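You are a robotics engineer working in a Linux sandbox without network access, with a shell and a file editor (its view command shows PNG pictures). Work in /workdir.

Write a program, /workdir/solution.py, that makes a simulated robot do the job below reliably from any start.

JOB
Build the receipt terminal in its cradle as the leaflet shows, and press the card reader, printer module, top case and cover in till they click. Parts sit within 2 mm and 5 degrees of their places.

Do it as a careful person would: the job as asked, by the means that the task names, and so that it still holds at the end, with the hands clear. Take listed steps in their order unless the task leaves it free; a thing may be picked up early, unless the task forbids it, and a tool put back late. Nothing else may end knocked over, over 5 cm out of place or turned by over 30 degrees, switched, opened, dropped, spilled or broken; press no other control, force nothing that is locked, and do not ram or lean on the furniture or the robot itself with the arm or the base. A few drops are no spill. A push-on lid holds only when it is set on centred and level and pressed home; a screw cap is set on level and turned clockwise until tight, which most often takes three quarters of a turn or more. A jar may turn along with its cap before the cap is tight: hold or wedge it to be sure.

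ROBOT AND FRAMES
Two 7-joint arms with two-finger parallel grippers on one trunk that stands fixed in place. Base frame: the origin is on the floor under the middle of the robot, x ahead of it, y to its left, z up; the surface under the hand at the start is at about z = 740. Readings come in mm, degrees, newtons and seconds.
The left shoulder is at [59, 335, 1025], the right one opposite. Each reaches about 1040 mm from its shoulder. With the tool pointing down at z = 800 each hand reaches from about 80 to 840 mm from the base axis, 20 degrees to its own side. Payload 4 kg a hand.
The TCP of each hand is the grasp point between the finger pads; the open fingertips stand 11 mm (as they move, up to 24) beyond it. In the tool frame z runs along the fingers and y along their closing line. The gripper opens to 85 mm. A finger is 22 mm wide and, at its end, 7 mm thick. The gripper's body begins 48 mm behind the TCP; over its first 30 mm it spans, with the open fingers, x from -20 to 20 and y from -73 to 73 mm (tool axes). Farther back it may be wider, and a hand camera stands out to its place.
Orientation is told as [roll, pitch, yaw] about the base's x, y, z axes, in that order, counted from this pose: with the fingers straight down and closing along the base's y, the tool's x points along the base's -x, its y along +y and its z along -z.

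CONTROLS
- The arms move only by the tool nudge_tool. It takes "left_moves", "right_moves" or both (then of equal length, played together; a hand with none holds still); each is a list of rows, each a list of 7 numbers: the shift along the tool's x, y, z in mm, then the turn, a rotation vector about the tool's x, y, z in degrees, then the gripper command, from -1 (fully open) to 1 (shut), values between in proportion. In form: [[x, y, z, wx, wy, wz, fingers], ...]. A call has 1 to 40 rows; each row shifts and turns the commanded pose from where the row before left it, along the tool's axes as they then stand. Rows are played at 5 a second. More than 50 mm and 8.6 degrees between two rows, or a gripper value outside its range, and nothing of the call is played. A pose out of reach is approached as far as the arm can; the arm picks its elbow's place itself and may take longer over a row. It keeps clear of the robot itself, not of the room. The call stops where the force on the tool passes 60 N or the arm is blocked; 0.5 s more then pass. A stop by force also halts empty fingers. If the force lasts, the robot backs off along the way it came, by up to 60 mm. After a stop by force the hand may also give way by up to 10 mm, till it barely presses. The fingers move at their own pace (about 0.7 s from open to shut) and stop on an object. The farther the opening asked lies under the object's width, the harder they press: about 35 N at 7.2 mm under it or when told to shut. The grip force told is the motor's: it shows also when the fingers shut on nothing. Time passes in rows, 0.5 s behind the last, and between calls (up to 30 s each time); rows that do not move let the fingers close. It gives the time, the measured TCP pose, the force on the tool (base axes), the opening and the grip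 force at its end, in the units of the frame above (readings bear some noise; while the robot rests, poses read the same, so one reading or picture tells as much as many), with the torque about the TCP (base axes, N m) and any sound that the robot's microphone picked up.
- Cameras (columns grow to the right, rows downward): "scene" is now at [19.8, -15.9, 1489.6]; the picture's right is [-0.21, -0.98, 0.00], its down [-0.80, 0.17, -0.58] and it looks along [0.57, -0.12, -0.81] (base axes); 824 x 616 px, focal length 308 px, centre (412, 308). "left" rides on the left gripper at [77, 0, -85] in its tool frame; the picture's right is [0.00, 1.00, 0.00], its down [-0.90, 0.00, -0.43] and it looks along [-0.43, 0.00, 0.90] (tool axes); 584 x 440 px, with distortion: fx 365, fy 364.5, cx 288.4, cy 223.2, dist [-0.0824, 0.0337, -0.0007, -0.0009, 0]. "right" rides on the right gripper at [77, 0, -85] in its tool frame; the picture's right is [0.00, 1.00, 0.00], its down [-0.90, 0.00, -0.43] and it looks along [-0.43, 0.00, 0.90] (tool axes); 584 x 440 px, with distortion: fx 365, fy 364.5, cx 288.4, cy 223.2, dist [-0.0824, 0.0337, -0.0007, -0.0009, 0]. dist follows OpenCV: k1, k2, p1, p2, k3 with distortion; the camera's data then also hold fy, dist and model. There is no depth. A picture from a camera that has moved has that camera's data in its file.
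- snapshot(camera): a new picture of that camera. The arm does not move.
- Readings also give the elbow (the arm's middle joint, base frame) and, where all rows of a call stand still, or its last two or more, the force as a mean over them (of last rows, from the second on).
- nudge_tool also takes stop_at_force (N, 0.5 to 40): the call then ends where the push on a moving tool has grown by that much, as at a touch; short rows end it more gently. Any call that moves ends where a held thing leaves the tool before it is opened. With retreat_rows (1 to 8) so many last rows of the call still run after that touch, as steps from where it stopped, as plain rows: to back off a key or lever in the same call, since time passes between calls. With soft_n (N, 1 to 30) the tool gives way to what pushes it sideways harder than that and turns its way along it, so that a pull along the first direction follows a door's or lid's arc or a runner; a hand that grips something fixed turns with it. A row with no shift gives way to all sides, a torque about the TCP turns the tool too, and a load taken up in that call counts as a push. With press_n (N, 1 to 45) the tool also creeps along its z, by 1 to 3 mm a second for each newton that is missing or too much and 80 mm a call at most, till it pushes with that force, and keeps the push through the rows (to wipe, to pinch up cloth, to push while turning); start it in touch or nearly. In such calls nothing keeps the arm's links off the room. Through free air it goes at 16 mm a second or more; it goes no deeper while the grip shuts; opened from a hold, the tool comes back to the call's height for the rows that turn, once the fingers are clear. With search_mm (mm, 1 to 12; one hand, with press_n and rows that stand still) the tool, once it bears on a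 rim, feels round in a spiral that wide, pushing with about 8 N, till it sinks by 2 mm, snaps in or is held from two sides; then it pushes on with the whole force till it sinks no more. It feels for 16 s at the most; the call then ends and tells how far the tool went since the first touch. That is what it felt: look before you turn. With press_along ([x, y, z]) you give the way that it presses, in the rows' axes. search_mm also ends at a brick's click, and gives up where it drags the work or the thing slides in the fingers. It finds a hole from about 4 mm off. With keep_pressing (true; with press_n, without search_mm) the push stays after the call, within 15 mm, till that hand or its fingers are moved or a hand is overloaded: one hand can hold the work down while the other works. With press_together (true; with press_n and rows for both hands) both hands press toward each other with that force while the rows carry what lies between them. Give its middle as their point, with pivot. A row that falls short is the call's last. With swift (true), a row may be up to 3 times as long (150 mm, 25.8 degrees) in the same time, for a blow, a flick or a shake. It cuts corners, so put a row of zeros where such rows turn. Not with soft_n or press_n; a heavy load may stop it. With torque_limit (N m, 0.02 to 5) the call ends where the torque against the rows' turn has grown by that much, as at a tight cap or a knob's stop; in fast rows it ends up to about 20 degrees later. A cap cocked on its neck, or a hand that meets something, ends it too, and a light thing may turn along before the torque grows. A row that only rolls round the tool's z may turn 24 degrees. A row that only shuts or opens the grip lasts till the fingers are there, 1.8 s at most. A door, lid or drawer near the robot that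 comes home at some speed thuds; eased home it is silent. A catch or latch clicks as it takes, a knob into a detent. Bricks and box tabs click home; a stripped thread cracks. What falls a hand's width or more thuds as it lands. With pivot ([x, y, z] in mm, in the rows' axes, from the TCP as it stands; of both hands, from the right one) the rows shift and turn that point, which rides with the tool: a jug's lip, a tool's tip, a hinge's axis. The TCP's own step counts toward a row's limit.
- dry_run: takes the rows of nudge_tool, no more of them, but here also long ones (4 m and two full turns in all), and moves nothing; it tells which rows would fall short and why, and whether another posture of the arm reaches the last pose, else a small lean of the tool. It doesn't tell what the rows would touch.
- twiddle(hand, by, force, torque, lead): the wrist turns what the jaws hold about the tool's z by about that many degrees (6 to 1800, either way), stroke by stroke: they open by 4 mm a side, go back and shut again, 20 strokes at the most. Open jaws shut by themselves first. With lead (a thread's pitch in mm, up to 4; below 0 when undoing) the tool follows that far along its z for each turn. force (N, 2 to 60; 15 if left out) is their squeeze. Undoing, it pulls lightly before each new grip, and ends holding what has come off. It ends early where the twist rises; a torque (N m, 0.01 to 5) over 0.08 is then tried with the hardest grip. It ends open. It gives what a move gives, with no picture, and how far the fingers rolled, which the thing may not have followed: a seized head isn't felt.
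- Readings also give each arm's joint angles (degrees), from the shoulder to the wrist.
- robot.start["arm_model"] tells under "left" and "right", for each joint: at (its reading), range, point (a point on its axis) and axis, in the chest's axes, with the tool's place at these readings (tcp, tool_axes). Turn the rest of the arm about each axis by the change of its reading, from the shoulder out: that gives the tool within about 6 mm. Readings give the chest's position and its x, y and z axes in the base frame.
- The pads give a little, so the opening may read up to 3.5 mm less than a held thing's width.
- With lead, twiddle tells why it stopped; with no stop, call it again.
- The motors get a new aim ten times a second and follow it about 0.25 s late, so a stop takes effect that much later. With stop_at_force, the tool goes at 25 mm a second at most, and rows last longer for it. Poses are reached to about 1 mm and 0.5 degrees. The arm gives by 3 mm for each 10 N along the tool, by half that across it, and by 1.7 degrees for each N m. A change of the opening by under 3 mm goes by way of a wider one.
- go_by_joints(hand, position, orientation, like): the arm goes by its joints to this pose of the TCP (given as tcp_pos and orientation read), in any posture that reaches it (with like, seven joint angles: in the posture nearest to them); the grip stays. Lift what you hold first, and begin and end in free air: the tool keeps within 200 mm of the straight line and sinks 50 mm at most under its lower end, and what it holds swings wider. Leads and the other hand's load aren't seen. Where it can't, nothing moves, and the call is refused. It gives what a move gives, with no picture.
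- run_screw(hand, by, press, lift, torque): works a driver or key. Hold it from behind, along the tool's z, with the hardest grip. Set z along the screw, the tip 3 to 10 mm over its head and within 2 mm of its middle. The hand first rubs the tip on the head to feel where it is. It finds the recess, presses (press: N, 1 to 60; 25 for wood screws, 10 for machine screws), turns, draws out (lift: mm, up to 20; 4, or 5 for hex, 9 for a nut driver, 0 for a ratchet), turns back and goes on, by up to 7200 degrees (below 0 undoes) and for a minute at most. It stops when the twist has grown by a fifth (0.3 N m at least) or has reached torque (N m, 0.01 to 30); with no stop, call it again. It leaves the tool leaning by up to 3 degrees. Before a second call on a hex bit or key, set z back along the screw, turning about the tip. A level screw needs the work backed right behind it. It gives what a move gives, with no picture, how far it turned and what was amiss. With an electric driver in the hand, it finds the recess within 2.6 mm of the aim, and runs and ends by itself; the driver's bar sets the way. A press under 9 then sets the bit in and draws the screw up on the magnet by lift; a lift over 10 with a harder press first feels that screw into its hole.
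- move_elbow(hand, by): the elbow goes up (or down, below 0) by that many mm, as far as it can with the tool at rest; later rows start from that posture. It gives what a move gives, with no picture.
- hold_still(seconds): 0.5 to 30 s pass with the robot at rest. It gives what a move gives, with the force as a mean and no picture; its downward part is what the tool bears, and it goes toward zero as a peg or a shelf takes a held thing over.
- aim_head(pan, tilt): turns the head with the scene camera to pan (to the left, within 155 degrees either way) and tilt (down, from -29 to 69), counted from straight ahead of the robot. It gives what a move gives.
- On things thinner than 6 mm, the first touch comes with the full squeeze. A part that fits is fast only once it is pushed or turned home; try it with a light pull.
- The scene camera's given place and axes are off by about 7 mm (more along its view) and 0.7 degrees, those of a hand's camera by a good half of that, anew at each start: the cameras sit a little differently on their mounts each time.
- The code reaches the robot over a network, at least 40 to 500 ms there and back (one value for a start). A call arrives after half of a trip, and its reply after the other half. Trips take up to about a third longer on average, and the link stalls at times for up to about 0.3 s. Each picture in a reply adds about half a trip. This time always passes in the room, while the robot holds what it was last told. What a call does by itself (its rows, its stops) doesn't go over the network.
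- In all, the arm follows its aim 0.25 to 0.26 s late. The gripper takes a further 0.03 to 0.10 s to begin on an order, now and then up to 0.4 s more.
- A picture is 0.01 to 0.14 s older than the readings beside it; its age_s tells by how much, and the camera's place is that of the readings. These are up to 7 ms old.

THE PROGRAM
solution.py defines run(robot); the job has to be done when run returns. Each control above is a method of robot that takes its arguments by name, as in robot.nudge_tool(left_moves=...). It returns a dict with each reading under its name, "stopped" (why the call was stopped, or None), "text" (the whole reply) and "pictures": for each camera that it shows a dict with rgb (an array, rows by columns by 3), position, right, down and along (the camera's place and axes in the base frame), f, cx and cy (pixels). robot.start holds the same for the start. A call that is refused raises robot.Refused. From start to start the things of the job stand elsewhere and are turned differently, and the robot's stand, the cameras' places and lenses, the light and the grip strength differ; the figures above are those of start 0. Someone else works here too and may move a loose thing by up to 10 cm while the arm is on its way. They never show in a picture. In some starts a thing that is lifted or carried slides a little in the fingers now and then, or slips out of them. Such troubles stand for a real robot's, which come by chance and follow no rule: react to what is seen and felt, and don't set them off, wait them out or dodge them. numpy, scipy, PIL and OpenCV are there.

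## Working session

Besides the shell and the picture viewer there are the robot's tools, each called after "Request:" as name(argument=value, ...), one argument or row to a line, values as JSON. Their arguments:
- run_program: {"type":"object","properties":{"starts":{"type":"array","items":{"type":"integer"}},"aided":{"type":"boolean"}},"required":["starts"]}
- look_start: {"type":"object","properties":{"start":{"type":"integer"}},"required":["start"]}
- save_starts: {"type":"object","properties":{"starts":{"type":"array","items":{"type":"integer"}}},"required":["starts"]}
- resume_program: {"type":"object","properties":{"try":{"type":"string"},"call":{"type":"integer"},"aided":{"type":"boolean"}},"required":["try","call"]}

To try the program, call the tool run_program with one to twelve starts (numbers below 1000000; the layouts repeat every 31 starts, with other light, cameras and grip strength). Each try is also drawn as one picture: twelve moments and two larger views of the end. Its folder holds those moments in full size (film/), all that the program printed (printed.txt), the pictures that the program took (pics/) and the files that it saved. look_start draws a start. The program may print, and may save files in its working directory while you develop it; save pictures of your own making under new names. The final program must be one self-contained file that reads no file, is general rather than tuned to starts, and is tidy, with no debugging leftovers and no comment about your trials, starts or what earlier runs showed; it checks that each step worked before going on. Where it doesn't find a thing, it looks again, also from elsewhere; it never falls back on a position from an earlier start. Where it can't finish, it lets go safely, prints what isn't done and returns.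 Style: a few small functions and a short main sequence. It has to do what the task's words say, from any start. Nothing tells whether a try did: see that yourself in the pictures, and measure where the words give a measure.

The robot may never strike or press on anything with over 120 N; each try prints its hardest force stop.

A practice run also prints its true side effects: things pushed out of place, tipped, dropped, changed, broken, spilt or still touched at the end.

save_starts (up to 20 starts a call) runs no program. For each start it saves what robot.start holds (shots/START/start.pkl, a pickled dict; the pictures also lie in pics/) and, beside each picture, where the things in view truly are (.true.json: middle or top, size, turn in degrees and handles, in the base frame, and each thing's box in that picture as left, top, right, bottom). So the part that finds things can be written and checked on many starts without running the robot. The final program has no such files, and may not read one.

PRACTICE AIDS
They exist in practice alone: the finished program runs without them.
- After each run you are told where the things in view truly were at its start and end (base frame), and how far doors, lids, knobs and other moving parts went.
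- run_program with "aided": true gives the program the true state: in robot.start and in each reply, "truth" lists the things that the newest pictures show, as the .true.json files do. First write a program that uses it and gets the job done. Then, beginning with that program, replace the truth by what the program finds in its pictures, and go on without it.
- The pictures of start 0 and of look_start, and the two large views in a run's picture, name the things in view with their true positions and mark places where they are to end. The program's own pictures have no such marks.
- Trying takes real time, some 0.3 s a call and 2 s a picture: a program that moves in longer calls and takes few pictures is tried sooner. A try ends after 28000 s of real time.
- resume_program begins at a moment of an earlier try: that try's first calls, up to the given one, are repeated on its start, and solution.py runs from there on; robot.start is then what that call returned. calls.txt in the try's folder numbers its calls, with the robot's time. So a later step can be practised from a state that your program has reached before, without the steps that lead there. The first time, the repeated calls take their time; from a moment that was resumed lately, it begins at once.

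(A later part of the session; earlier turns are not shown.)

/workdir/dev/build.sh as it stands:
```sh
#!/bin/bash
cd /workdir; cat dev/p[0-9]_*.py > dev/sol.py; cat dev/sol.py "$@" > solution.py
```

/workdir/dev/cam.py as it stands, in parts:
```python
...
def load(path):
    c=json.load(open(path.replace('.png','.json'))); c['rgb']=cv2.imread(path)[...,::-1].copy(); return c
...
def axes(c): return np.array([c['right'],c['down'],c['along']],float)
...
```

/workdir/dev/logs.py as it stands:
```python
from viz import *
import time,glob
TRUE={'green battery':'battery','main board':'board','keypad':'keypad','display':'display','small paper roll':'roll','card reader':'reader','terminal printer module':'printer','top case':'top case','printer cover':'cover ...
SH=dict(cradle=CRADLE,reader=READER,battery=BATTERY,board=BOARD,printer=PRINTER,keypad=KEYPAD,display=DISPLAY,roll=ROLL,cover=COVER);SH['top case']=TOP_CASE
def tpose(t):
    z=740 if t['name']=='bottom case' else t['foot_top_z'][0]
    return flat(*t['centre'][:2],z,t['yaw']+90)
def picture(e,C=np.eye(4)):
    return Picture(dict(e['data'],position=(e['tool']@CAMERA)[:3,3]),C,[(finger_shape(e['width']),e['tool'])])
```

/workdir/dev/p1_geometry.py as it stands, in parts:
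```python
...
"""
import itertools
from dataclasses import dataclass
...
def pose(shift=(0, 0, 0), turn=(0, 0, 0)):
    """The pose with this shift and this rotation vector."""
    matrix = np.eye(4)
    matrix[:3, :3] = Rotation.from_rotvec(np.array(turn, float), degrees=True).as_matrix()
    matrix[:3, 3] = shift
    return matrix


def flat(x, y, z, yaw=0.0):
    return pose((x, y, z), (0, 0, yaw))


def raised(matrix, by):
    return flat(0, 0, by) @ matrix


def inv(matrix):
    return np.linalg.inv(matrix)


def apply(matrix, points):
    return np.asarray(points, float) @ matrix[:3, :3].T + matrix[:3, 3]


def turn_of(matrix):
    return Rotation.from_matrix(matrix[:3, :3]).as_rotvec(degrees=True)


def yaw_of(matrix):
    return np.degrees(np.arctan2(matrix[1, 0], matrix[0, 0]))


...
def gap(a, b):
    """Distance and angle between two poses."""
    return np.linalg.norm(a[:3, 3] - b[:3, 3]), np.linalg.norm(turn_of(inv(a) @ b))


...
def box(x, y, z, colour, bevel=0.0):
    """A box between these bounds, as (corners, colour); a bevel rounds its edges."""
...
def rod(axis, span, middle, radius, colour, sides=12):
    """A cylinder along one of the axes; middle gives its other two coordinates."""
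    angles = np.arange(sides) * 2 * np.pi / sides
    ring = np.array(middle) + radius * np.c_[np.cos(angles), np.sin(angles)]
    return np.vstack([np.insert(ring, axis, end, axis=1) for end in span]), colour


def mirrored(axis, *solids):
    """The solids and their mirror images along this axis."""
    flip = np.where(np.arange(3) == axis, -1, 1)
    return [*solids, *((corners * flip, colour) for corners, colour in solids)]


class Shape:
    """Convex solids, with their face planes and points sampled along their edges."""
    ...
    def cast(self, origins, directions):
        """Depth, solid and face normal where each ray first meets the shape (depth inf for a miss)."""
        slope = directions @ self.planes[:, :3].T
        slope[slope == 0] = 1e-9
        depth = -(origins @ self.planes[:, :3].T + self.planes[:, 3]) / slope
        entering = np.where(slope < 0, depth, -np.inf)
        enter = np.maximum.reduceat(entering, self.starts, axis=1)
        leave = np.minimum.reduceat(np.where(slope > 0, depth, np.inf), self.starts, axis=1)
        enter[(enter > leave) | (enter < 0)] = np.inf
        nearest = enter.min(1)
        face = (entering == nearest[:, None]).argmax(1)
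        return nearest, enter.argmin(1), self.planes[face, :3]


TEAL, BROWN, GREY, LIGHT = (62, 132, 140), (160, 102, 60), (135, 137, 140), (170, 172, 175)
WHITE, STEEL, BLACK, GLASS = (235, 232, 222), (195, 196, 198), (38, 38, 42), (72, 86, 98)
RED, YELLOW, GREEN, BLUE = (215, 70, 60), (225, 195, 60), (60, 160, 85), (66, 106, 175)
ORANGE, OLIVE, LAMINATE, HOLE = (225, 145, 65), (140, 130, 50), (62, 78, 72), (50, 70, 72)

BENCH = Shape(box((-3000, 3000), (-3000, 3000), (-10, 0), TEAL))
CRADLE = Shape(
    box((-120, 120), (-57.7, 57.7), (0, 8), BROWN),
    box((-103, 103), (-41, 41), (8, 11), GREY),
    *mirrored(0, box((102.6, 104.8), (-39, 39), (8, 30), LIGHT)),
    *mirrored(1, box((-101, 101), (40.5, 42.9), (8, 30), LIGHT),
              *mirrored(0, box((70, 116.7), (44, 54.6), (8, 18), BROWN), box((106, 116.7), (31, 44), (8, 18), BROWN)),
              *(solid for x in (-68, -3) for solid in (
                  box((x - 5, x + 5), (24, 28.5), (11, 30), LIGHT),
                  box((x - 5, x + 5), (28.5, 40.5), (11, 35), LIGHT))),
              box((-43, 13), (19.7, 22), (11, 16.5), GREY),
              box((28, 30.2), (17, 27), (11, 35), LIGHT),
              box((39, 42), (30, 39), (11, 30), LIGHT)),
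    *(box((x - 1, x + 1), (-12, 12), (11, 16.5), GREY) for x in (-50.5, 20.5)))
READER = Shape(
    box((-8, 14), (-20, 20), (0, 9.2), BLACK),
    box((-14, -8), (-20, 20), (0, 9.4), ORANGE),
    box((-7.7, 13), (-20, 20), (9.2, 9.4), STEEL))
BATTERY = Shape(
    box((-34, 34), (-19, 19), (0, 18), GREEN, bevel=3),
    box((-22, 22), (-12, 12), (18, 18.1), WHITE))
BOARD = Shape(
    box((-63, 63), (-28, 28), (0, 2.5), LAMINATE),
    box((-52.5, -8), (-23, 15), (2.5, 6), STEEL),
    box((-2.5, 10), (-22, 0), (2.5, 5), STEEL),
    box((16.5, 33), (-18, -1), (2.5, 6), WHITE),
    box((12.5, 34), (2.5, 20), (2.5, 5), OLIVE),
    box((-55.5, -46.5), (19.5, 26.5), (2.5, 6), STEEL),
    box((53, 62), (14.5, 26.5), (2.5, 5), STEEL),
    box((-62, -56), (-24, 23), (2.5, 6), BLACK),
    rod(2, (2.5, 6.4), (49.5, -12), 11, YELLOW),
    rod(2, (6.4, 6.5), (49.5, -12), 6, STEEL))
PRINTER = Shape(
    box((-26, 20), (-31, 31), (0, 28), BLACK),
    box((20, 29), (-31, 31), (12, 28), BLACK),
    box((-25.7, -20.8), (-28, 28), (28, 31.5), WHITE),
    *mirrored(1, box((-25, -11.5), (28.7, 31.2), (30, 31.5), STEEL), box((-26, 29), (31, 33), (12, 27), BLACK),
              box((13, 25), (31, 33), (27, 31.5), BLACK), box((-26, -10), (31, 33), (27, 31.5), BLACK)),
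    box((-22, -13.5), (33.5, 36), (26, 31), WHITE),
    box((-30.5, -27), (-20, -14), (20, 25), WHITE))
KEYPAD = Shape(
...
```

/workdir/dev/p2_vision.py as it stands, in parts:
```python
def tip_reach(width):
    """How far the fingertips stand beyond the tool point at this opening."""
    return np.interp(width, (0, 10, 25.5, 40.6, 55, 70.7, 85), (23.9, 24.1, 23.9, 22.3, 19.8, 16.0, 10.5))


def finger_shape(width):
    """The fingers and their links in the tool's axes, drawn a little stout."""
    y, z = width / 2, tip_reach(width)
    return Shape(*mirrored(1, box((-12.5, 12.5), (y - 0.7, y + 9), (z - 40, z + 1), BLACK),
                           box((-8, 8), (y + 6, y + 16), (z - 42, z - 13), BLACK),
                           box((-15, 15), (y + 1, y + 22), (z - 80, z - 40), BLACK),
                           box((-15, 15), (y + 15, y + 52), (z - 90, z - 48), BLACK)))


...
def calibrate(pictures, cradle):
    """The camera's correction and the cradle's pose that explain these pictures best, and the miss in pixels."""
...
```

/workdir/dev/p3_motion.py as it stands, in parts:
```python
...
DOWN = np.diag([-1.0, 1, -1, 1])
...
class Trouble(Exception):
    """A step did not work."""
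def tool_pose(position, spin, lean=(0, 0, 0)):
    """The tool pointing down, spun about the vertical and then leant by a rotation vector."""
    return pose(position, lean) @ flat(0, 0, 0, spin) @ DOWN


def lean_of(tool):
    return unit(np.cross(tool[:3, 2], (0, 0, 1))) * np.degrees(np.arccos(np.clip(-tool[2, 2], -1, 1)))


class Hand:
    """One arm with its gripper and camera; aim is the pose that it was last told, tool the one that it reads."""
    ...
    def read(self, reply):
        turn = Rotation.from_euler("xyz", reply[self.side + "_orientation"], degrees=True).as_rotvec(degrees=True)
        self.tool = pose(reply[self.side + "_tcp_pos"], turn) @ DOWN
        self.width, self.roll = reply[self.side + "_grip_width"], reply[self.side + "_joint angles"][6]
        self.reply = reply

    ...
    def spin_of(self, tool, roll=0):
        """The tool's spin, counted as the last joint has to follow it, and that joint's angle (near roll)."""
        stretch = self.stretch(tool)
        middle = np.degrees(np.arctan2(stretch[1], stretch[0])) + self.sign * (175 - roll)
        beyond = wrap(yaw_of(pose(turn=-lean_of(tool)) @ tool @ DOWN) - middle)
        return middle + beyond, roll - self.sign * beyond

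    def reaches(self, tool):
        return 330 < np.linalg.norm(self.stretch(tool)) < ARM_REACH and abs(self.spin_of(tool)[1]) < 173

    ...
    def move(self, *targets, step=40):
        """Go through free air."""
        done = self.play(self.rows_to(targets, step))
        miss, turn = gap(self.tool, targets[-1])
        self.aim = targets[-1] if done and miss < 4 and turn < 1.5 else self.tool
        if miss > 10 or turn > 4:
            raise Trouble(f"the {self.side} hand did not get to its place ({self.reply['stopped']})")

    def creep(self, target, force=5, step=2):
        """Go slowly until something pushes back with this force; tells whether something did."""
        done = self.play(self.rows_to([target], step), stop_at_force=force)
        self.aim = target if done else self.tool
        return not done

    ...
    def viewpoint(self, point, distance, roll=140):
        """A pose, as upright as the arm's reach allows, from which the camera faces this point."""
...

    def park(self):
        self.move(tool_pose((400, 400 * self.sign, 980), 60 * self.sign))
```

View /workdir/v/a.png

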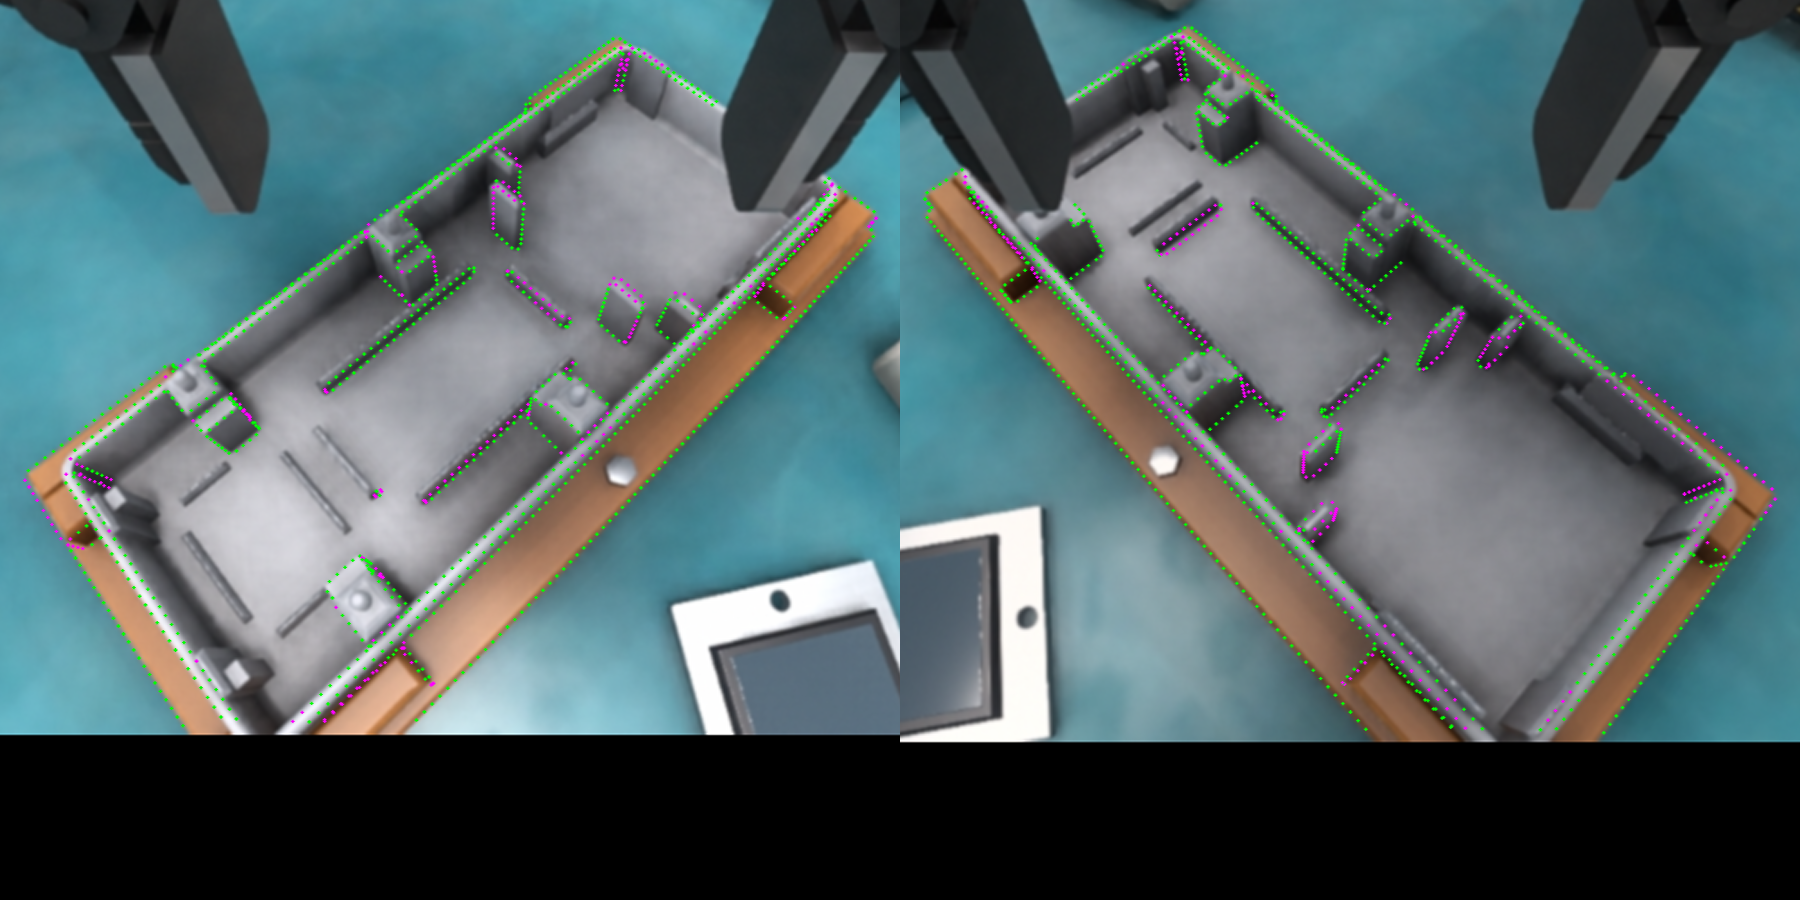

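View /workdir/v/b.png

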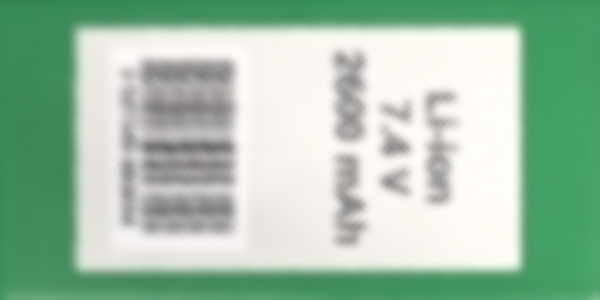

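```bash
cd /workdir; python - <<'E'
s=open('dev/p1_geometry.py').read()
i=s.index('BENCH = Shape')
s=s[:i]+'''BENCH = Shape(box((-3000, 3000), (-3000, 3000), (-10, 0), TEAL))
LEAFLET = Shape((np.array([(x, y, z) for y in (-250, 250) for x, z in ((200, 0), (324, 266), (400, 0))]), WHITE))
CRADLE = Shape(
    box((-120, 120), (-57.9, 57.9), (0, 7.8), BROWN),
    box((-103, 103), (-41, 41), (8, 11), GREY),
    *mirrored(0, box((102.5, 104.8), (-39, 39), (10, 30), LIGHT)),
    *mirrored(1, box((-102, 102), (40.4, 43), (10, 30), LIGHT),
              *mirrored(0, box((70, 115.8), (44.4, 54), (8, 18.5), BROWN), box((106.5, 115.8), (31.5, 44.4), (8, 18.5), BROWN)),
              *(solid for x in (-68, -3) for solid in (
                  box((x - 5, x + 5), (24, 28.5), (11, 30), LIGHT),
                  box((x - 5, x + 5), (28.5, 40.2), (11, 34.7), LIGHT))),
              box((-43, 13), (19.7, 22), (11, 16.5), GREY),
              box((27.8, 30.4), (17, 28), (11, 34), LIGHT),
              box((38.5, 42), (30, 39.5), (11, 30), LIGHT)),
    *(box((x - 1, x + 1), (-12, 12), (11, 16.5), GREY) for x in (-51.6, 19.7)))
READER = Shape(
    box((-8, 14), (-20, 20), (0, 9.5), BLACK),
    box((-14, -8), (-20, 20), (0, 9.7), ORANGE),
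    box((-7.7, 13), (-20, 20), (9.5, 9.7), STEEL))
BATTERY = Shape(
    box((-34, 34), (-19, 19), (0, 18), GREEN, bevel=4),
    box((-22.1, 22.1), (-12.1, 12.1), (18, 18.2), WHITE),
    box((-16, -6.5), (-8.7, 8.7), (18.2, 18.3), GREY))
BOARD = Shape(
    box((-63, 63), (-28, 28), (0, 3), LAMINATE),
    box((-51.8, -8), (-22.8, 14.8), (3, 6), STEEL),
    box((-2.5, 10), (-22, 0), (3, 5), STEEL),
    box((16.4, 32.5), (-18, -1), (3, 7), WHITE),
    box((12.5, 34), (2.5, 20), (3, 5), OLIVE),
    box((-55.5, -46.5), (19.5, 26.5), (3, 6), STEEL),
    box((53, 62), (14.5, 26.5), (3, 5), STEEL),
    box((-62, -56), (-24, 23), (3, 6), BLACK),
    rod(2, (3, 6.4), (49.5, -12), 11, YELLOW),
    rod(2, (6.4, 6.5), (49.5, -12), 6, STEEL))
PRINTER = Shape(
    box((-26, 20), (-31, 31), (0, 27.3), BLACK),
    box((20, 29), (-31, 31), (12, 27.3), BLACK),
    box((-25.7, -20.8), (-28, 28), (27.3, 31.3), WHITE),
    *mirrored(1, box((-25, -11.5), (28.7, 31.2), (30, 31.5), STEEL), box((-26, 29), (31, 33), (12, 27), BLACK),
              box((13, 25), (31, 33), (27, 31.8), BLACK), box((-26, -10), (31, 33), (27, 31.8), BLACK)),
    box((-22, -13.5), (33.5, 36), (26, 31), WHITE),
    box((-30.5, -27), (-20, -14), (20, 25), WHITE))
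KEYPAD = Shape(
    box((-30, 30), (-38, 38), (0, 4.2), WHITE),
    *mirrored(1, rod(2, (4.2, 4.3), (0, 34), 2.4, HOLE, 6)),
    box((-15, 25.7), (-26.6, 26.6), (4.2, 13), BLACK),
    *(box((-25.7, -16.3), (y - 8.2, y + 8.2), (4.2, 13), colour)
      for y, colour in ((18.4, RED), (0, YELLOW), (-18.4, GREEN))))
DISPLAY = Shape(
    box((-28, 28), (-38, 38), (0, 5.1), STEEL),
    *mirrored(1, rod(2, (5.1, 5.2), (0, 34), 2.4, HOLE, 6)),
    box((-21.6, 21.6), (-26.8, 26.8), (5.1, 9.5), BLACK),
    box((-18.5, 18.5), (-23.9, 23.9), (9.5, 10), GLASS))
TOP_CASE = Shape(
    *mirrored(0, box((62, 69.5), (-43, 43), (0, 16.2), BLUE, bevel=2.5)),
    *(box(x, (-30, 30), (14, 16.2), BLUE) for x in ((-65, -59.9), (-4.7, 10), (55.4, 65))),
    *mirrored(1, box((-69.5, 69.5), (36, 43), (0, 16.2), BLUE, bevel=2.5), box((-65, 65), (28, 39), (14, 16.2), BLUE),
              (np.array([(x, y, z) for y in (35, 39) for x, z in ((-55, 16), (-37, 31.2), (4, 31.2), (6, 16))]), BLUE)))
ROLL = Shape(rod(1, (-28.5, 28.5), (0, 15), 15, WHITE, 32), rod(1, (-28.6, 28.6), (0, 15), 5.5, BLACK))
COVER = Shape(
    box((-35.5, 35.5), (-43, 43), (0, 24.6), WHITE, bevel=3),
    box((-27.2, -24.2), (-30, 30), (24.6, 24.7), BLACK),
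    box((-6, 6), (-16, 16), (24.6, 35), WHITE, bevel=1.5))
'''
s=s.replace('''        return nearest, enter.argmin(1), self.planes[face, :3]
''','''        return nearest, enter.argmin(1), self.planes[face, :3]

    def clearance(self, points):
        """About how far the nearest of these points stays outside the shape."""
        return np.maximum.reduceat(points @ self.planes[:, :3].T + self.planes[:, 3], self.starts, axis=1).min()
''')
open('dev/p1_geometry.py','w').write(s)
E
cat > dev/p5_work.py <<'E'


# ---------------------------------------------------------------- the parts

BENCH_HEIGHT = 740


@dataclass(frozen=True)
class Grip:
    """A hold on a part: where the fingertips are, which way they close (0 along y, 90 along x), how wide it is."""
    x: float
    z: float
    direction: float
    width: float
    lean: float = 24

    def tool(self, flip, lean):
        """The tool's pose in the part's axes; it leans about the closing line."""
        tips = flat(self.x, 0, self.z + 11 * abs(np.sin(np.radians(lean))), self.direction + flip)
        return tips @ pose(turn=(0, lean, 0)) @ DOWN @ flat(0, 0, -tip_reach(self.width - 1))


@dataclass(eq=False)
class Part:
    """seat is its x and z in the cradle, entry the height over the seat at which it meets its guides."""
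    name: str
    shape: Shape
    seat: tuple
    entry: float
    grips: list
    clicks: bool = False
    turns: tuple = (0,)
    rest: float = 0
    where: np.ndarray = None


def parts_list():
    """The parts in the leaflet's order."""
    return [
        Part("reader", READER, (-76.5, 10.6), 4, [Grip(0, 4.2, 90, 28, 18)], clicks=True),
        Part("battery", BATTERY, (-16, 10.6), 7, [Grip(-7, 7.5, 0, 38)]),
        Part("board", BOARD, (-36, 30), 6, [Grip(0, -4, 0, 56)], rest=14),
        Part("printer", PRINTER, (71, 10.6), 24, [Grip(1.5, 24.5, 0, 66), Grip(1.5, 21, 90, 55)], clicks=True),
        Part("keypad", KEYPAD, (-68, 35), 8, [Grip(0, 5.5, 90, 51.4, 12)]),
        Part("display", DISPLAY, (-3, 35), 8, [Grip(0, 1, 0, 76, 6)], turns=(0, 180)),
        Part("top case", TOP_CASE, (-35.5, 30), 18, [Grip(-7, 18, 0, 78)], clicks=True),
        Part("roll", ROLL, (79, 21), 20, [Grip(0, 21, 0, 57)], turns=(0, 180)),
        Part("cover", COVER, (69.5, 30), 24, [Grip(0, 26, 0, 32), Grip(0, 26, 90, 12)], clicks=True)]


class Bench:
    """What is known of the things on the bench."""

    def __init__(self, hands):
        self.hands, self.parts, self.cradle = hands, parts_list(), None

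    def scene(self, without=None):
        things = [(BENCH, flat(0, 0, BENCH_HEIGHT)), (CRADLE, self.cradle)]
        things += [(part.shape, part.where) for part in self.parts]
        return [(shape, where) for shape, where in things if shape is not without and where is not None]

    def seat(self, part):
        return self.cradle @ flat(part.seat[0], 0, part.seat[1])

    def carry_height(self, part):
        return max(apply(where, shape.corners)[:, 2].max() for shape, where in self.scene(part.shape)) + 12

    def take_turn(self, hand):
        """Get the other hand out of the way."""
        for other in self.hands:
            if other is not hand:
                other.park()


# ---------------------------------------------------------------- planning

HAND_BODY = Shape(box((-20, 20), (-73, 73), (-78, -48), BLACK), box((-40, 100), (-40, 40), (-200, -70), BLACK))


@dataclass
class Plan:
    cost: float
    hand: Hand
    grip: Grip
    tool: np.ndarray
    goal: np.ndarray


def clearance(tool, opening, things):
    """How far the hand stays from these things."""
    fingers = finger_shape(opening)
    points = apply(tool, np.vstack([fingers.corners, fingers.points[::3], HAND_BODY.points[::4]]))
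    return min(shape.clearance(apply(inv(where), points)) for shape, where in things)


def awkwardness(bench, part, hand, grip, tool, where, loose):
    """The cost of holding the part like this at this place; inf where the hand cannot."""
    tool = where @ tool
    above = raised(tool, bench.carry_height(part) - where[2, 3])
    if not (hand.reaches(tool) and hand.reaches(above)):
        return np.inf
    things = [(LEAFLET, bench.cradle), *(bench.scene(part.shape)[1:] if loose else [])]
    room = clearance(tool, min(grip.width + 12, 85), things)
    stretch, roll = np.linalg.norm(hand.stretch(above)), abs(hand.spin_of(tool)[1])
    return 4 * max(6 - room, 0) ** 2 + max(stretch - 690, 0) / 3 + max(roll - 155, 0) / 2


def plans(bench, part, start, goals, seated):
    """All ways to take the part from start to one of the goals in one grip, the best first."""
    found = []
    for hand, (rank, grip), flip in itertools.product(bench.hands, enumerate(part.grips), (0, 180)):
        for lean in range(-grip.lean, grip.lean + 1, 3):
            tool = grip.tool(flip, lean)
            cost = 5 * rank + 20 * abs(lean) / grip.lean + awkwardness(bench, part, hand, grip, tool, start, True)
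            if cost < np.inf:
                found += [Plan(cost + awkwardness(bench, part, hand, grip, tool, goal, not seated), hand, grip, tool, goal)
                          for goal in goals]
    return sorted((plan for plan in found if plan.cost < np.inf), key=lambda plan: plan.cost)


# ---------------------------------------------------------------- handling

ON_PLANE = np.array([1, 1, 0, 0, 0, 1])


def pick(bench, part, plan):
    """Take the part and lift it; returns its pose in the tool's axes."""
    hand, scene = plan.hand, bench.scene(part.shape)
    bench.take_turn(hand)
    lift = bench.carry_height(part) - part.where[2, 3]
    hand.opening = min(plan.grip.width + 24, 85)
    hand.move(raised(part.where @ plan.tool, lift))
    part.where, support = fit(hand.look(), part.shape, part.where, scene, 3 * ON_PLANE)
    if support < 0.4:
        raise Trouble(f"the {part.name} is not where it was")
    hand.opening = min(plan.grip.width + 12, 85)
    grasp = part.where @ plan.tool
    hand.move(raised(grasp, part.shape.high[2] - plan.grip.z + 6), step=20)
    if hand.creep(grasp, 8):
        raise Trouble(f"the fingers met something over the {part.name}")
    hand.grip(0)
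    part.where, support = fit(hand.look(), part.shape, part.where, scene, ON_PLANE)
    held = inv(hand.tool) @ part.where
    hand.move(raised(hand.aim, lift), step=15)
    return held


def place(bench, part, plan, held):
    hand, goal = plan.hand, plan.goal
    hand.move(raised(goal @ inv(held), bench.carry_height(part) - goal[2, 3]), step=30)
    hand.creep(raised(goal @ inv(held), part.entry + 8), step=4)
    picture = hand.look()
    fit(picture, part.shape, hand.tool @ held, bench.scene(part.shape), (1, 1, 1, 1, 1, 1))
    part.where, support = fit(picture, part.shape, hand.tool @ held, bench.scene(part.shape), ON_PLANE)
    cradle, support = fit(picture, CRADLE, bench.cradle, bench.scene(CRADLE), 0.5 * ON_PLANE)
    goal = cradle @ inv(bench.cradle) @ goal
    held = inv(hand.tool) @ part.where
    hand.aim = hand.tool
    target = goal @ inv(held)
    hand.creep(raised(target, part.entry + 2))
    hand.creep(raised(target, -4), force=6, step=1)
    hand.look()
    print(part.name, "touch", (inv(goal) @ hand.tool @ held)[:3, 3].round(2))
    if part.clicks:
        hand.creep(raised(hand.aim, -20), force=30, step=2)
        print(part.name, "press", (inv(goal) @ hand.tool @ held)[:3, 3].round(2), hand.reply["text"][-200:])
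        hand.look()
    hand.grip(hand.width + 7)
    hand.move(raised(hand.aim, 40), step=10)
    hand.grip(85)
    part.where, support = fit(hand.look(), part.shape, goal, bench.scene(part.shape), ON_PLANE)
    print(part.name, "sits", (inv(bench.seat(part)) @ part.where)[:3, 3].round(2), support)


def calibrate_hand(bench, hand):
    bench.take_turn(hand)
    pictures = []
    for roll, distance, x in ((150, 260, -60), (100, 190, 60), (40, 260, 60), (-20, 190, -60), (-80, 260, -60), (-140, 190, 60)):
        hand.move(hand.viewpoint(apply(bench.cradle, (x, 0, 20)), distance, roll))
        pictures.append(hand.look())
    hand.correction, bench.cradle, miss = calibrate(pictures, bench.cradle)
    print(hand.side, hand.correction[:3, 3].round(2), turn_of(hand.correction).round(2), bench.cradle[:3, 3].round(2), yaw_of(bench.cradle), miss)


def survey(bench):
    pictures = []
    for hand in bench.hands:
        bench.take_turn(hand)
        for x, y in ((420, 340), (650, 330), (650, 110), (420, 110)):
            hand.move(tool_pose((x, y * hand.sign, 1005), 15 * hand.sign * (y > 200)))
            pictures.append(hand.look())
    return pictures
E
python - <<'E'
s=open('/workdir/dev/p3_motion.py').read()
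i=s.index('    def park')
s=s[:i]+'''    def park(self):
        """Rise and stand by at the hand's own side."""
        aside = tool_pose((400, 420 * self.sign, 960), self.spin_of(self.aim, self.roll)[0].clip(*sorted((40 * self.sign, 320 * self.sign))))
        if gap(self.aim, aside)[0] > 10:
            self.move(raised(self.aim, max(0, 880 - self.aim[2, 3])), aside)
'''
s=s.replace("if miss > 10 or turn > 4:","if miss > 10 or turn > 4:")
open('/workdir/dev/p3_motion.py','w').write(s)
s=open('/workdir/dev/p2_vision.py').read()
s=s.replace('''def finger_shape(width):''','''@functools.cache
def finger_shape(width):''')
open('/workdir/dev/p2_vision.py','w').write(s)
s=open('/workdir/dev/p1_geometry.py').read()
s=s.replace("import itertools","import functools\nimport itertools")
open('/workdir/dev/p1_geometry.py','w').write(s)
E
cat > dev/spy.py <<'E'


# ======== development harness
import pickle, time, traceback
np.set_printoptions(suppress=True, linewidth=220)
TRUE={'green battery':'battery','main board':'board','keypad':'keypad','display':'display','small paper roll':'roll','card reader':'reader','terminal printer module':'printer','top case':'top case','printer cover':'cover','bottom case':'cradle'}
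NAMES={id(v):k for k,v in list(globals().items()) if isinstance(v,Shape)}
LOG=dict(pics=[],fits=[],truth={},first={});TR=[]
def six(T): return np.r_[T[:3,3],turn_of(T)].round(2)
def tpose(t): return flat(*t['centre'][:2],740 if t['name']=='bottom case' else t['foot_top_z'][0],t.get('yaw',0)+90)
def note(*a): TR.append(' '.join(str(x) for x in a))
_print=print
def print(*a): _print(*a);note('##',*a)
class Spy:
    def __init__(s,r): s.r=r;s.start=r.start;s.Refused=r.Refused;s.n=0;s.side='left';s.see(r.start)
    def see(s,r):
        for t in r.get('truth') or []:
            if t['name'] in TRUE: LOG['truth'][TRUE[t['name']]]=t;LOG['first'].setdefault(TRUE[t['name']],t)
    def __getattr__(s,name):
        def call(**k):
            r=getattr(s.r,name)(**k);s.n+=1;s.see(r)
            s.side='left' if 'left_moves' in k else 'right' if 'right_moves' in k else k.get('hand',s.side)
            d=s.side;o={a:b for a,b in k.items() if not a.endswith('_moves')}
            if name=='snapshot': s.truth=r.get('truth')
            elif name!='hold_still' or k['seconds']!=0.5:
                extra={a:b for a,b in r.items() if not a.startswith(('left_','right_','chest','head')) and a not in('text','t','pictures','truth','stopped') and b}
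                note(s.n,name[:5],d[0],len(k.get(d+'_moves',[])),o or '',r.get('t'),r.get(d+'_tcp_pos'),r.get(d+'_orientation'),'F',r.get(d+'_force'),'w',r.get(d+'_grip_width'),r.get(d+'_gripper_force'),'j7',r.get(d+'_joint angles',[0])[-1],r.get('stopped') or '',extra or '')
                if 'press_n' in k or name=='dry_run': note('   ',[l for l in r['text'].split('\n') if not l.startswith(('left_','right_','chest','head','t:'))])
            s.last=r
            return r
        return call
_look=Hand.look
def look(h):
    p=_look(h);p.no=len(LOG['pics']);d=h.robot.last['pictures'][h.side]
    LOG['pics'].append(dict(side=h.side,data=dict(d,rgb=cv2.imencode('.png',d['rgb'])[1]),tool=h.tool,width=h.width,C=h.correction,call=h.robot.n,truth=h.robot.truth,force=h.reply.get(h.side+'_mean force')))
    note(h.robot.n,'pic',p.no,h.side,h.tool[:3,3].round(1),'F',h.reply.get(h.side+'_mean force'));return p
Hand.look=look
_fit=fit
def fit(picture,shape,where,scene,spread,*a,**k):
    W,s=_fit(picture,shape,where,scene,spread,*a,**k)
    if not QUIET:
        LOG['fits'].append(dict(pic=picture.no,shape=NAMES[id(shape)],start=where,where=W,support=s,spread=spread,scene=[(NAMES[id(a)],b) for a,b in scene]))
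        note('   fit',len(LOG['fits'])-1,'pic',picture.no,NAMES[id(shape)],six(inv(where)@W),'s',round(s,2))
    return W,s
QUIET=[]
def quiet(name):
    f=globals().get(name)
    def g(*a,**k):
        QUIET.append(1)
        try: return f(*a,**k)
        finally: QUIET.pop()
    if f: globals()[name]=g
quiet('calibrate');quiet('detect')
def run(robot):
    try: main(Spy(robot))
    except Exception: print(traceback.format_exc()[-900:])
    pickle.dump(LOG,open('log.pkl','wb'));open('trace.txt','w').write('\n'.join(TR)+'\n')
E
cat > dev/t_aided.py <<'E'


def main(robot):
    bench=Bench([Hand(robot,'left'),Hand(robot,'right')])
    survey(bench)
    bench.cradle=tpose(LOG['truth']['cradle'])
    for hand in bench.hands[::-1]: calibrate_hand(bench,hand)
    for part in bench.parts: part.where=tpose(LOG['truth'][part.name])
    for part in bench.parts:
        for attempt in range(3):
            try:
                part.where=tpose(LOG['truth'][part.name])
                plan=plans(bench,part,part.where,[bench.seat(part)@flat(0,0,0,t) for t in part.turns],True)[0]
                print(part.name,plan.hand.side,round(plan.cost,1),plan.grip,lean_of(plan.tool).round())
                held=pick(bench,part,plan)
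                place(bench,part,plan,held);break
            except Trouble as e: print(e)
    for hand in bench.hands: hand.park()
E
bash dev/build.sh dev/spy.py dev/t_aided.py; cat > /tmp/f.py <<'E'
import sys; sys.path.insert(0,'dev')
from logs import *
import json
for s in range(31):
    T={}
    for c in ['scene','left','right']:
        for t in json.load(open(f'shots/{s}/pics/000_{c}.true.json'))['things']:
            if t['name'] in TRUE: T[TRUE[t['name']]]=t
    class R: start=pickle.load(open(f'shots/{s}/start.pkl','rb'))
    b=Bench([Hand(R,'left'),Hand(R,'right')]);b.cradle=tpose(T['cradle'])
    for p in b.parts: p.where=tpose(T[p.name])
    out=[]
    for p in b.parts:
        P=plans(b,p,p.where,[b.seat(p)@flat(0,0,0,t) for t in p.turns],True)
        out.append(f"{p.name[:4]}:"+(f"{P[0].hand.side[0]}{P[0].cost:3.0f}/{P[0].grip.direction//90}/{np.linalg.norm(lean_of(P[0].tool)):2.0f}" if P else '   --    '))
        p.where=b.seat(p)
    print(f'{s:2}',*out)
E
time python /tmp/f.py
```

```text
 0 read:l  0/1/ 0 batt:r  0/0/ 0 boar:r  0/0/ 0 prin:r 13/0/15 keyp:r  0/1/ 0 disp:r  0/0/ 0 top :r  0/0/ 0 roll:l 20/0/24 cove:r  0/0/ 0
 1 read:l 20/1/18 batt:r  0/0/ 0 boar:r  0/0/ 0 prin:l 19/0/21 keyp:r  0/1/ 0 disp:r  0/0/ 0 top :r  0/0/ 0 roll:r  5/0/ 6 cove:r  5/0/ 6
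 2 read:l  0/1/ 0 batt:l  0/0/ 0 boar:l  0/0/ 0 prin:   --     keyp:r  0/1/ 0 disp:l  0/0/ 0 top :l  0/0/ 0 roll:l  8/0/ 9 cove:l 12/0/12
 3 read:r  7/1/ 6 batt:l  0/0/ 0 boar:l  0/0/ 0 prin:r  0/0/ 0 keyp:l  0/1/ 0 disp:r  0/0/ 0 top :r  0/0/ 0 roll:l 13/0/15 cove:r  0/0/ 0
 4 read:l  0/1/ 0 batt:l  0/0/ 0 boar:l  0/0/ 0 prin:l 20/0/15 keyp:r  0/1/ 0 disp:l303/0/ 6 top :l  0/0/ 0 roll:l 11/0/12 cove:   --    
 5 read:l  2/1/ 0 batt:l  0/0/ 0 boar:l  0/0/ 0 prin:r  0/0/ 0 keyp:r  0/1/ 0 disp:r  0/0/ 0 top :r  0/0/ 0 roll:   --     cove:r  0/0/ 0
 6 read:l  0/1/ 0 batt:l  0/0/ 0 boar:l  0/0/ 0 prin:l 13/0/15 keyp:l  0/1/ 0 disp:l 29/0/ 6 top :   --     roll:l 15/0/18 cove:   --    
 7 read:l  0/1/ 0 batt:l  0/0/ 0 boar:l  0/0/ 0 prin:l872/0/24 keyp:r  0/1/ 0 disp:r  0/0/ 0 top :r  0/0/ 0 roll:l  4/0/ 3 cove:r  5/0/ 6
 8 read:l  0/1/ 0 batt:l  0/0/ 0 boar:l  0/0/ 0 prin:l 12/0/12 keyp:l  0/1/ 0 disp:r  0/0/ 0 top :r  0/0/ 0 roll:r  9/0/ 9 cove:r  0/0/ 0
 9 read:l  0/1/ 0 batt:l  0/0/ 0 boar:l  0/0/ 0 prin:r  5/0/ 6 keyp:l  0/1/ 0 disp:r  0/0/ 0 top :r  0/0/ 0 roll:r 12/0/15 cove:r  0/0/ 0
10 read:r  0/1/ 0 batt:r  0/0/ 0 boar:r  0/0/ 0 prin:r 22/1/21 keyp:r  0/1/ 0 disp:r  0/0/ 0 top :r  0/0/ 0 roll:   --     cove:r  8/0/ 9
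11 read:l  0/1/ 0 batt:l  0/0/ 0 boar:l  0/0/ 0 prin:l  0/0/ 0 keyp:l  0/1/ 0 disp:l  0/0/ 0 top :l  0/0/ 0 roll:l  0/0/ 0 cove:r 11/0/ 9
12 read:l  0/1/ 0 batt:l  0/0/ 0 boar:l  0/0/ 0 prin:r 10/0/12 keyp:l  0/1/ 0 disp:r  0/0/ 0 top :r  0/0/ 0 roll:l 13/0/15 cove:r  0/0/ 0
13 read:l  0/1/ 0 batt:l  0/0/ 0 boar:l  0/0/ 0 prin:l 30/1/21 keyp:l  0/1/ 0 disp:r  0/0/ 0 top :r  0/0/ 0 roll:   --     cove:r  8/0/ 9
14 read:l  0/1/ 0 batt:l  0/0/ 0 boar:l  0/0/ 0 prin:l 10/0/12 keyp:l  0/1/ 0 disp:l  0/0/ 0 top :r  0/0/ 0 roll:   --     cove:r 12/0/12
15 read:l  0/1/ 0 batt:l  0/0/ 0 boar:l  0/0/ 0 prin:l  5/0/ 6 keyp:r  0/1/ 0 disp:l  0/0/ 0 top :r  0/0/ 0 roll:l  4/0/ 3 cove:r  5/0/ 6
16 read:l  0/1/ 0 batt:l  2/0/ 3 boar:l  0/0/ 0 prin:   --     keyp:l  0/1/ 0 disp:r  0/0/ 0 top :r  0/0/ 0 roll:l  8/0/ 9 cove:r  0/0/ 0
17 read:l  0/1/ 0 batt:r  0/0/ 0 boar:l  0/0/ 0 prin:   --     keyp:l  0/1/ 0 disp:r  0/0/ 0 top :r  0/0/ 0 roll:r  0/0/ 0 cove:r  0/0/ 0
18 read:l  0/1/ 0 batt:l  0/0/ 0 boar:l  0/0/ 0 prin:l  7/0/ 6 keyp:l  0/1/ 0 disp:r  0/0/ 0 top :r  0/0/ 0 roll:l  8/0/ 9 cove:r  0/0/ 0
19 read:l  0/1/ 0 batt:r  0/0/ 0 boar:l  2/0/ 3 prin:l 19/0/21 keyp:r  0/1/ 0 disp:r  0/0/ 0 top :r  0/0/ 0 roll:r 18/0/21 cove:r  5/0/ 6
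20 read:l  0/1/ 0 batt:l  2/0/ 3 boar:l  0/0/ 0 prin:l 17/0/18 keyp:r  0/1/ 0 disp:r 18/0/ 3 top :r  2/0/ 0 roll:l 18/0/21 cove:r 18/0/21
21 read:l  3/1/ 3 batt:l  0/0/ 0 boar:l  0/0/ 0 prin:   --     keyp:l 19/1/ 6 disp:r  0/0/ 0 top :r  0/0/ 0 roll:r  9/0/ 9 cove:r  9/0/ 9
22 read:r  0/1/ 0 batt:l  7/0/ 6 boar:r  0/0/ 0 prin:l 19/0/21 keyp:l  0/1/ 0 disp:r  0/0/ 0 top :r  0/0/ 0 roll:l 20/0/24 cove:r 15/1/ 6
23 read:l  0/1/ 0 batt:l 86/0/21 boar:l  0/0/ 0 prin:r 17/1/12 keyp:r  0/1/ 0 disp:l  0/0/ 0 top :r  0/0/ 0 roll:r  0/0/ 0 cove:r  0/0/ 0
24 read:l  0/1/ 0 batt:   --     boar:l  0/0/ 0 prin:l 14/0/15 keyp:l  0/1/ 0 disp:r167/0/ 0 top :r  0/0/ 0 roll:r  9/0/ 9 cove:r 24/1/ 9
25 read:l  0/1/ 0 batt:l 93/0/ 6 boar:l  0/0/ 0 prin:l  7/0/ 6 keyp:r  0/1/ 0 disp:l  0/0/ 0 top :r  0/0/ 0 roll:r  2/0/ 3 cove:r  0/0/ 0
26 read:l  0/1/ 0 batt:l  0/0/ 0 boar:l  0/0/ 0 prin:   --     keyp:l  0/1/ 0 disp:r  7/0/ 0 top :r  0/0/ 0 roll:l  8/0/ 9 cove:r 16/0/18
27 read:l  0/1/ 0 batt:l  0/0/ 0 boar:l  0/0/ 0 prin:l 15/1/12 keyp:l  0/1/ 0 disp:r  0/0/ 0 top :r  0/0/ 0 roll:r  2/0/ 0 cove:r  2/0/ 0
28 read:l  0/1/ 0 batt:l  7/0/ 6 boar:l  5/0/ 6 prin:   --     keyp:r  0/1/ 0 disp:r  5/0/ 0 top :r  0/0/ 0 roll:r 16/0/18 cove:r 15/0/18
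29 read:r  0/1/ 0 batt:l  7/0/ 6 boar:l  5/0/ 6 prin:l 21/0/24 keyp:l  0/1/ 0 disp:r  5/0/ 0 top :r  0/0/ 0 roll:r 16/0/18 cove:r 15/0/18
30 read:l  0/1/ 0 batt:l  0/0/ 0 boar:l  0/0/ 0 prin:r  4/0/ 3 keyp:l  0/1/ 0 disp:r  0/0/ 0 top :r  0/0/ 0 roll:l 13/0/15 cove:r  0/0/ 0
real	0m54.014s
user	1m43.941s
sys	0m0.459s
```

Request:
run_program(
  starts=[11],
  aided=true,
)

```text
start 11: the program ran to its end; ended at 470 s after 275 calls; force stops 0; side effects: none; picture: runs/008_start11/film.png
truly, at the start (base frame, mm): green battery middle [727.0, 174.0, 749.0], turned -84.0 degrees; main board middle [468.0, 279.0, 757.0], turned -74.0 degrees; keypad middle [463.0, -78.0, 746.0], turned -15.0 degrees; display middle [399.0, 144.0, 745.0], turned -149.0 degrees; small paper roll middle [611.0, 358.0, 755.0], turned 171.0 degrees; card reader middle [597.0, -59.0, 745.0], turned 81.0 degrees; terminal printer module middle [635.0, 239.0, 756.0], turned -97.0 degrees; top case middle [387.0, -223.0, 756.0], turned 137.0 degrees; printer cover middle [701.0, -182.0, 757.0], turned 172.0 degrees; bottom case middle [595.0, 60.0, 765.0], turned -90.0 degrees; roll rest middle [700.0, 330.0, 744.0], turned 0.0 degrees; terminal leaflet middle [889.0, 60.0, 873.0], turned -90.0 degrees; pink display cloth middle [844.0, -262.0, 760.0]
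truly, at the end (base frame, mm): keypad middle [527.0, 60.0, 782.0], turned -90.0 degrees; display middle [591.0, 60.0, 781.0], turned -90.0 degrees; small paper roll middle [673.0, 60.0, 770.0], turned -90.0 degrees; terminal printer module middle [664.0, 60.0, 767.0], turned -90.0 degrees; top case middle [559.0, 60.0, 786.0], turned -90.0 degrees; printer cover middle [666.0, 60.0, 797.0], turned -90.0 degrees; board rest middle [468.0, 279.0, 747.0], turned 14.0 degrees; module nest middle [555.0, -475.0, 750.0], turned -86.0 degrees; bare printer module middle [678.0, -520.0, 756.0], turned 82.0 degrees; roll rest middle [700.0, 330.0, 744.0], turned 0.0 degrees
393
left [ 1.7   0.11 -3.29] [-0.19  0.28  0.46] [595.26  59.96 740.  ] -0.1251120198533538 0.24787734585679536
reader left 0.0 Grip(x=0, z=4.2, direction=90, width=28, lean=18) [ 0. -0.  0.]
reader touch [0.71 0.68 3.7 ]
reader press [ 2.06 -0.27 -0.19] ]
left joints allow a turn about the tool's z of: [160.0, -280.0]
chest position: [-0.5, 0.1, 1024.8]
chest axes: [[1.0, 0.0, 0.0006], [0.0, 1.0, 0.0], [-0.0006, 0.0, 1.0]]
head pan, tilt: [3.1, 56.4]
reader sits [2.6  0.02 0.  ] 0.7482517482517482
battery left 0.0 Grip(x=-7, z=7.5, direction=0, width=38, lean=24) [ 0. -0.  0.]
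battery touch [-0.28  0.68  0.59]
battery sits [-0.91  0.66  0.  ] 0.7374301675977654
board left 0.0 Grip(x=0, z=-4, direction=0, width=56, lean=24) [ 0. -0.  0.]
board touch [-0.52 -0.69 -0.5 ]
board sits [-1.38 -0.69  0.  ] 0.7245508982035929
printer left 0.0 Grip(x=1.5, z=24.5, direction=0, width=66, lean=24) [ 0. -0.  0.]
printer touch [-0.71 -0.07  0.4 ]
printer press [-0.39 -0.27  0.3 ] 0.0, 1.0]]
head pan, tilt: [3.1, 56.4]
stopped in row 11 (left hand): the force on the tool changed by as much as was asked; the commanded pose now lies on the row's line, as far along as the tool got
printer sits [-1.14 -0.31  0.  ] 0.5611285266457681
keypad left 0.0 Grip(x=0, z=5.5, direction=90, width=51.4, lean=12) [ 0. -0.  0.]
keypad touch [ 0.37 -0.55  1.  ]
keypad sits [ 0.48 -0.61  0.  ] 0.780564263322884
display left 0.0 Grip(x=0, z=1, direction=0, width=76, lean=6) [ 0. -0.  0.]
display touch [0.66 0.64 7.2 ]
display sits [-0.18 -0.61  0.  ] 0.8811881188118812
top case left 0.0 Grip(x=-7, z=18, direction=0, width=78, lean=24) [ 0. -0.  0.]
top case touch [ 0.52 -0.08  0.1 ]
top case press [ 0.73 -0.36 -0.07] 0.0, 1.0]]
head pan, tilt: [3.1, 56.4]
stopped in row 11 (left hand): the force on the tool changed by as much as was asked; the commanded pose now lies on the row's line, as far along as the tool got
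top case sits [ 0.62 -0.12  0.  ] 0.8
roll left 0.0 Grip(x=0, z=21, direction=0, width=57, lean=24) [ 0. -0.  0.]
roll touch [-0.74 -0.85  0.1 ]
roll sits [-3.77  0.73  0.  ] 0.8541666666666666
cover right 11.2 Grip(x=0, z=26, direction=0, width=32, lean=24) [ 0. -9.  0.]
cover touch [ 0.14  0.55 15.2 ]
cover press [ 2.75  0.81 11.19]  joints allow a turn about the tool's z of: [340.0, -50.0]
chest position: [-0.3, 0.0, 1024.8]
chest axes: [[1.0, 0.0, 0.0003], [0.0, 1.0, 0.0001], [-0.0003, -0.0001, 1.0]]
head pan, tilt: [3.1, 56.4]
cover sits [-2.57 -2.29  0.  ] 0.18617021276595744
```

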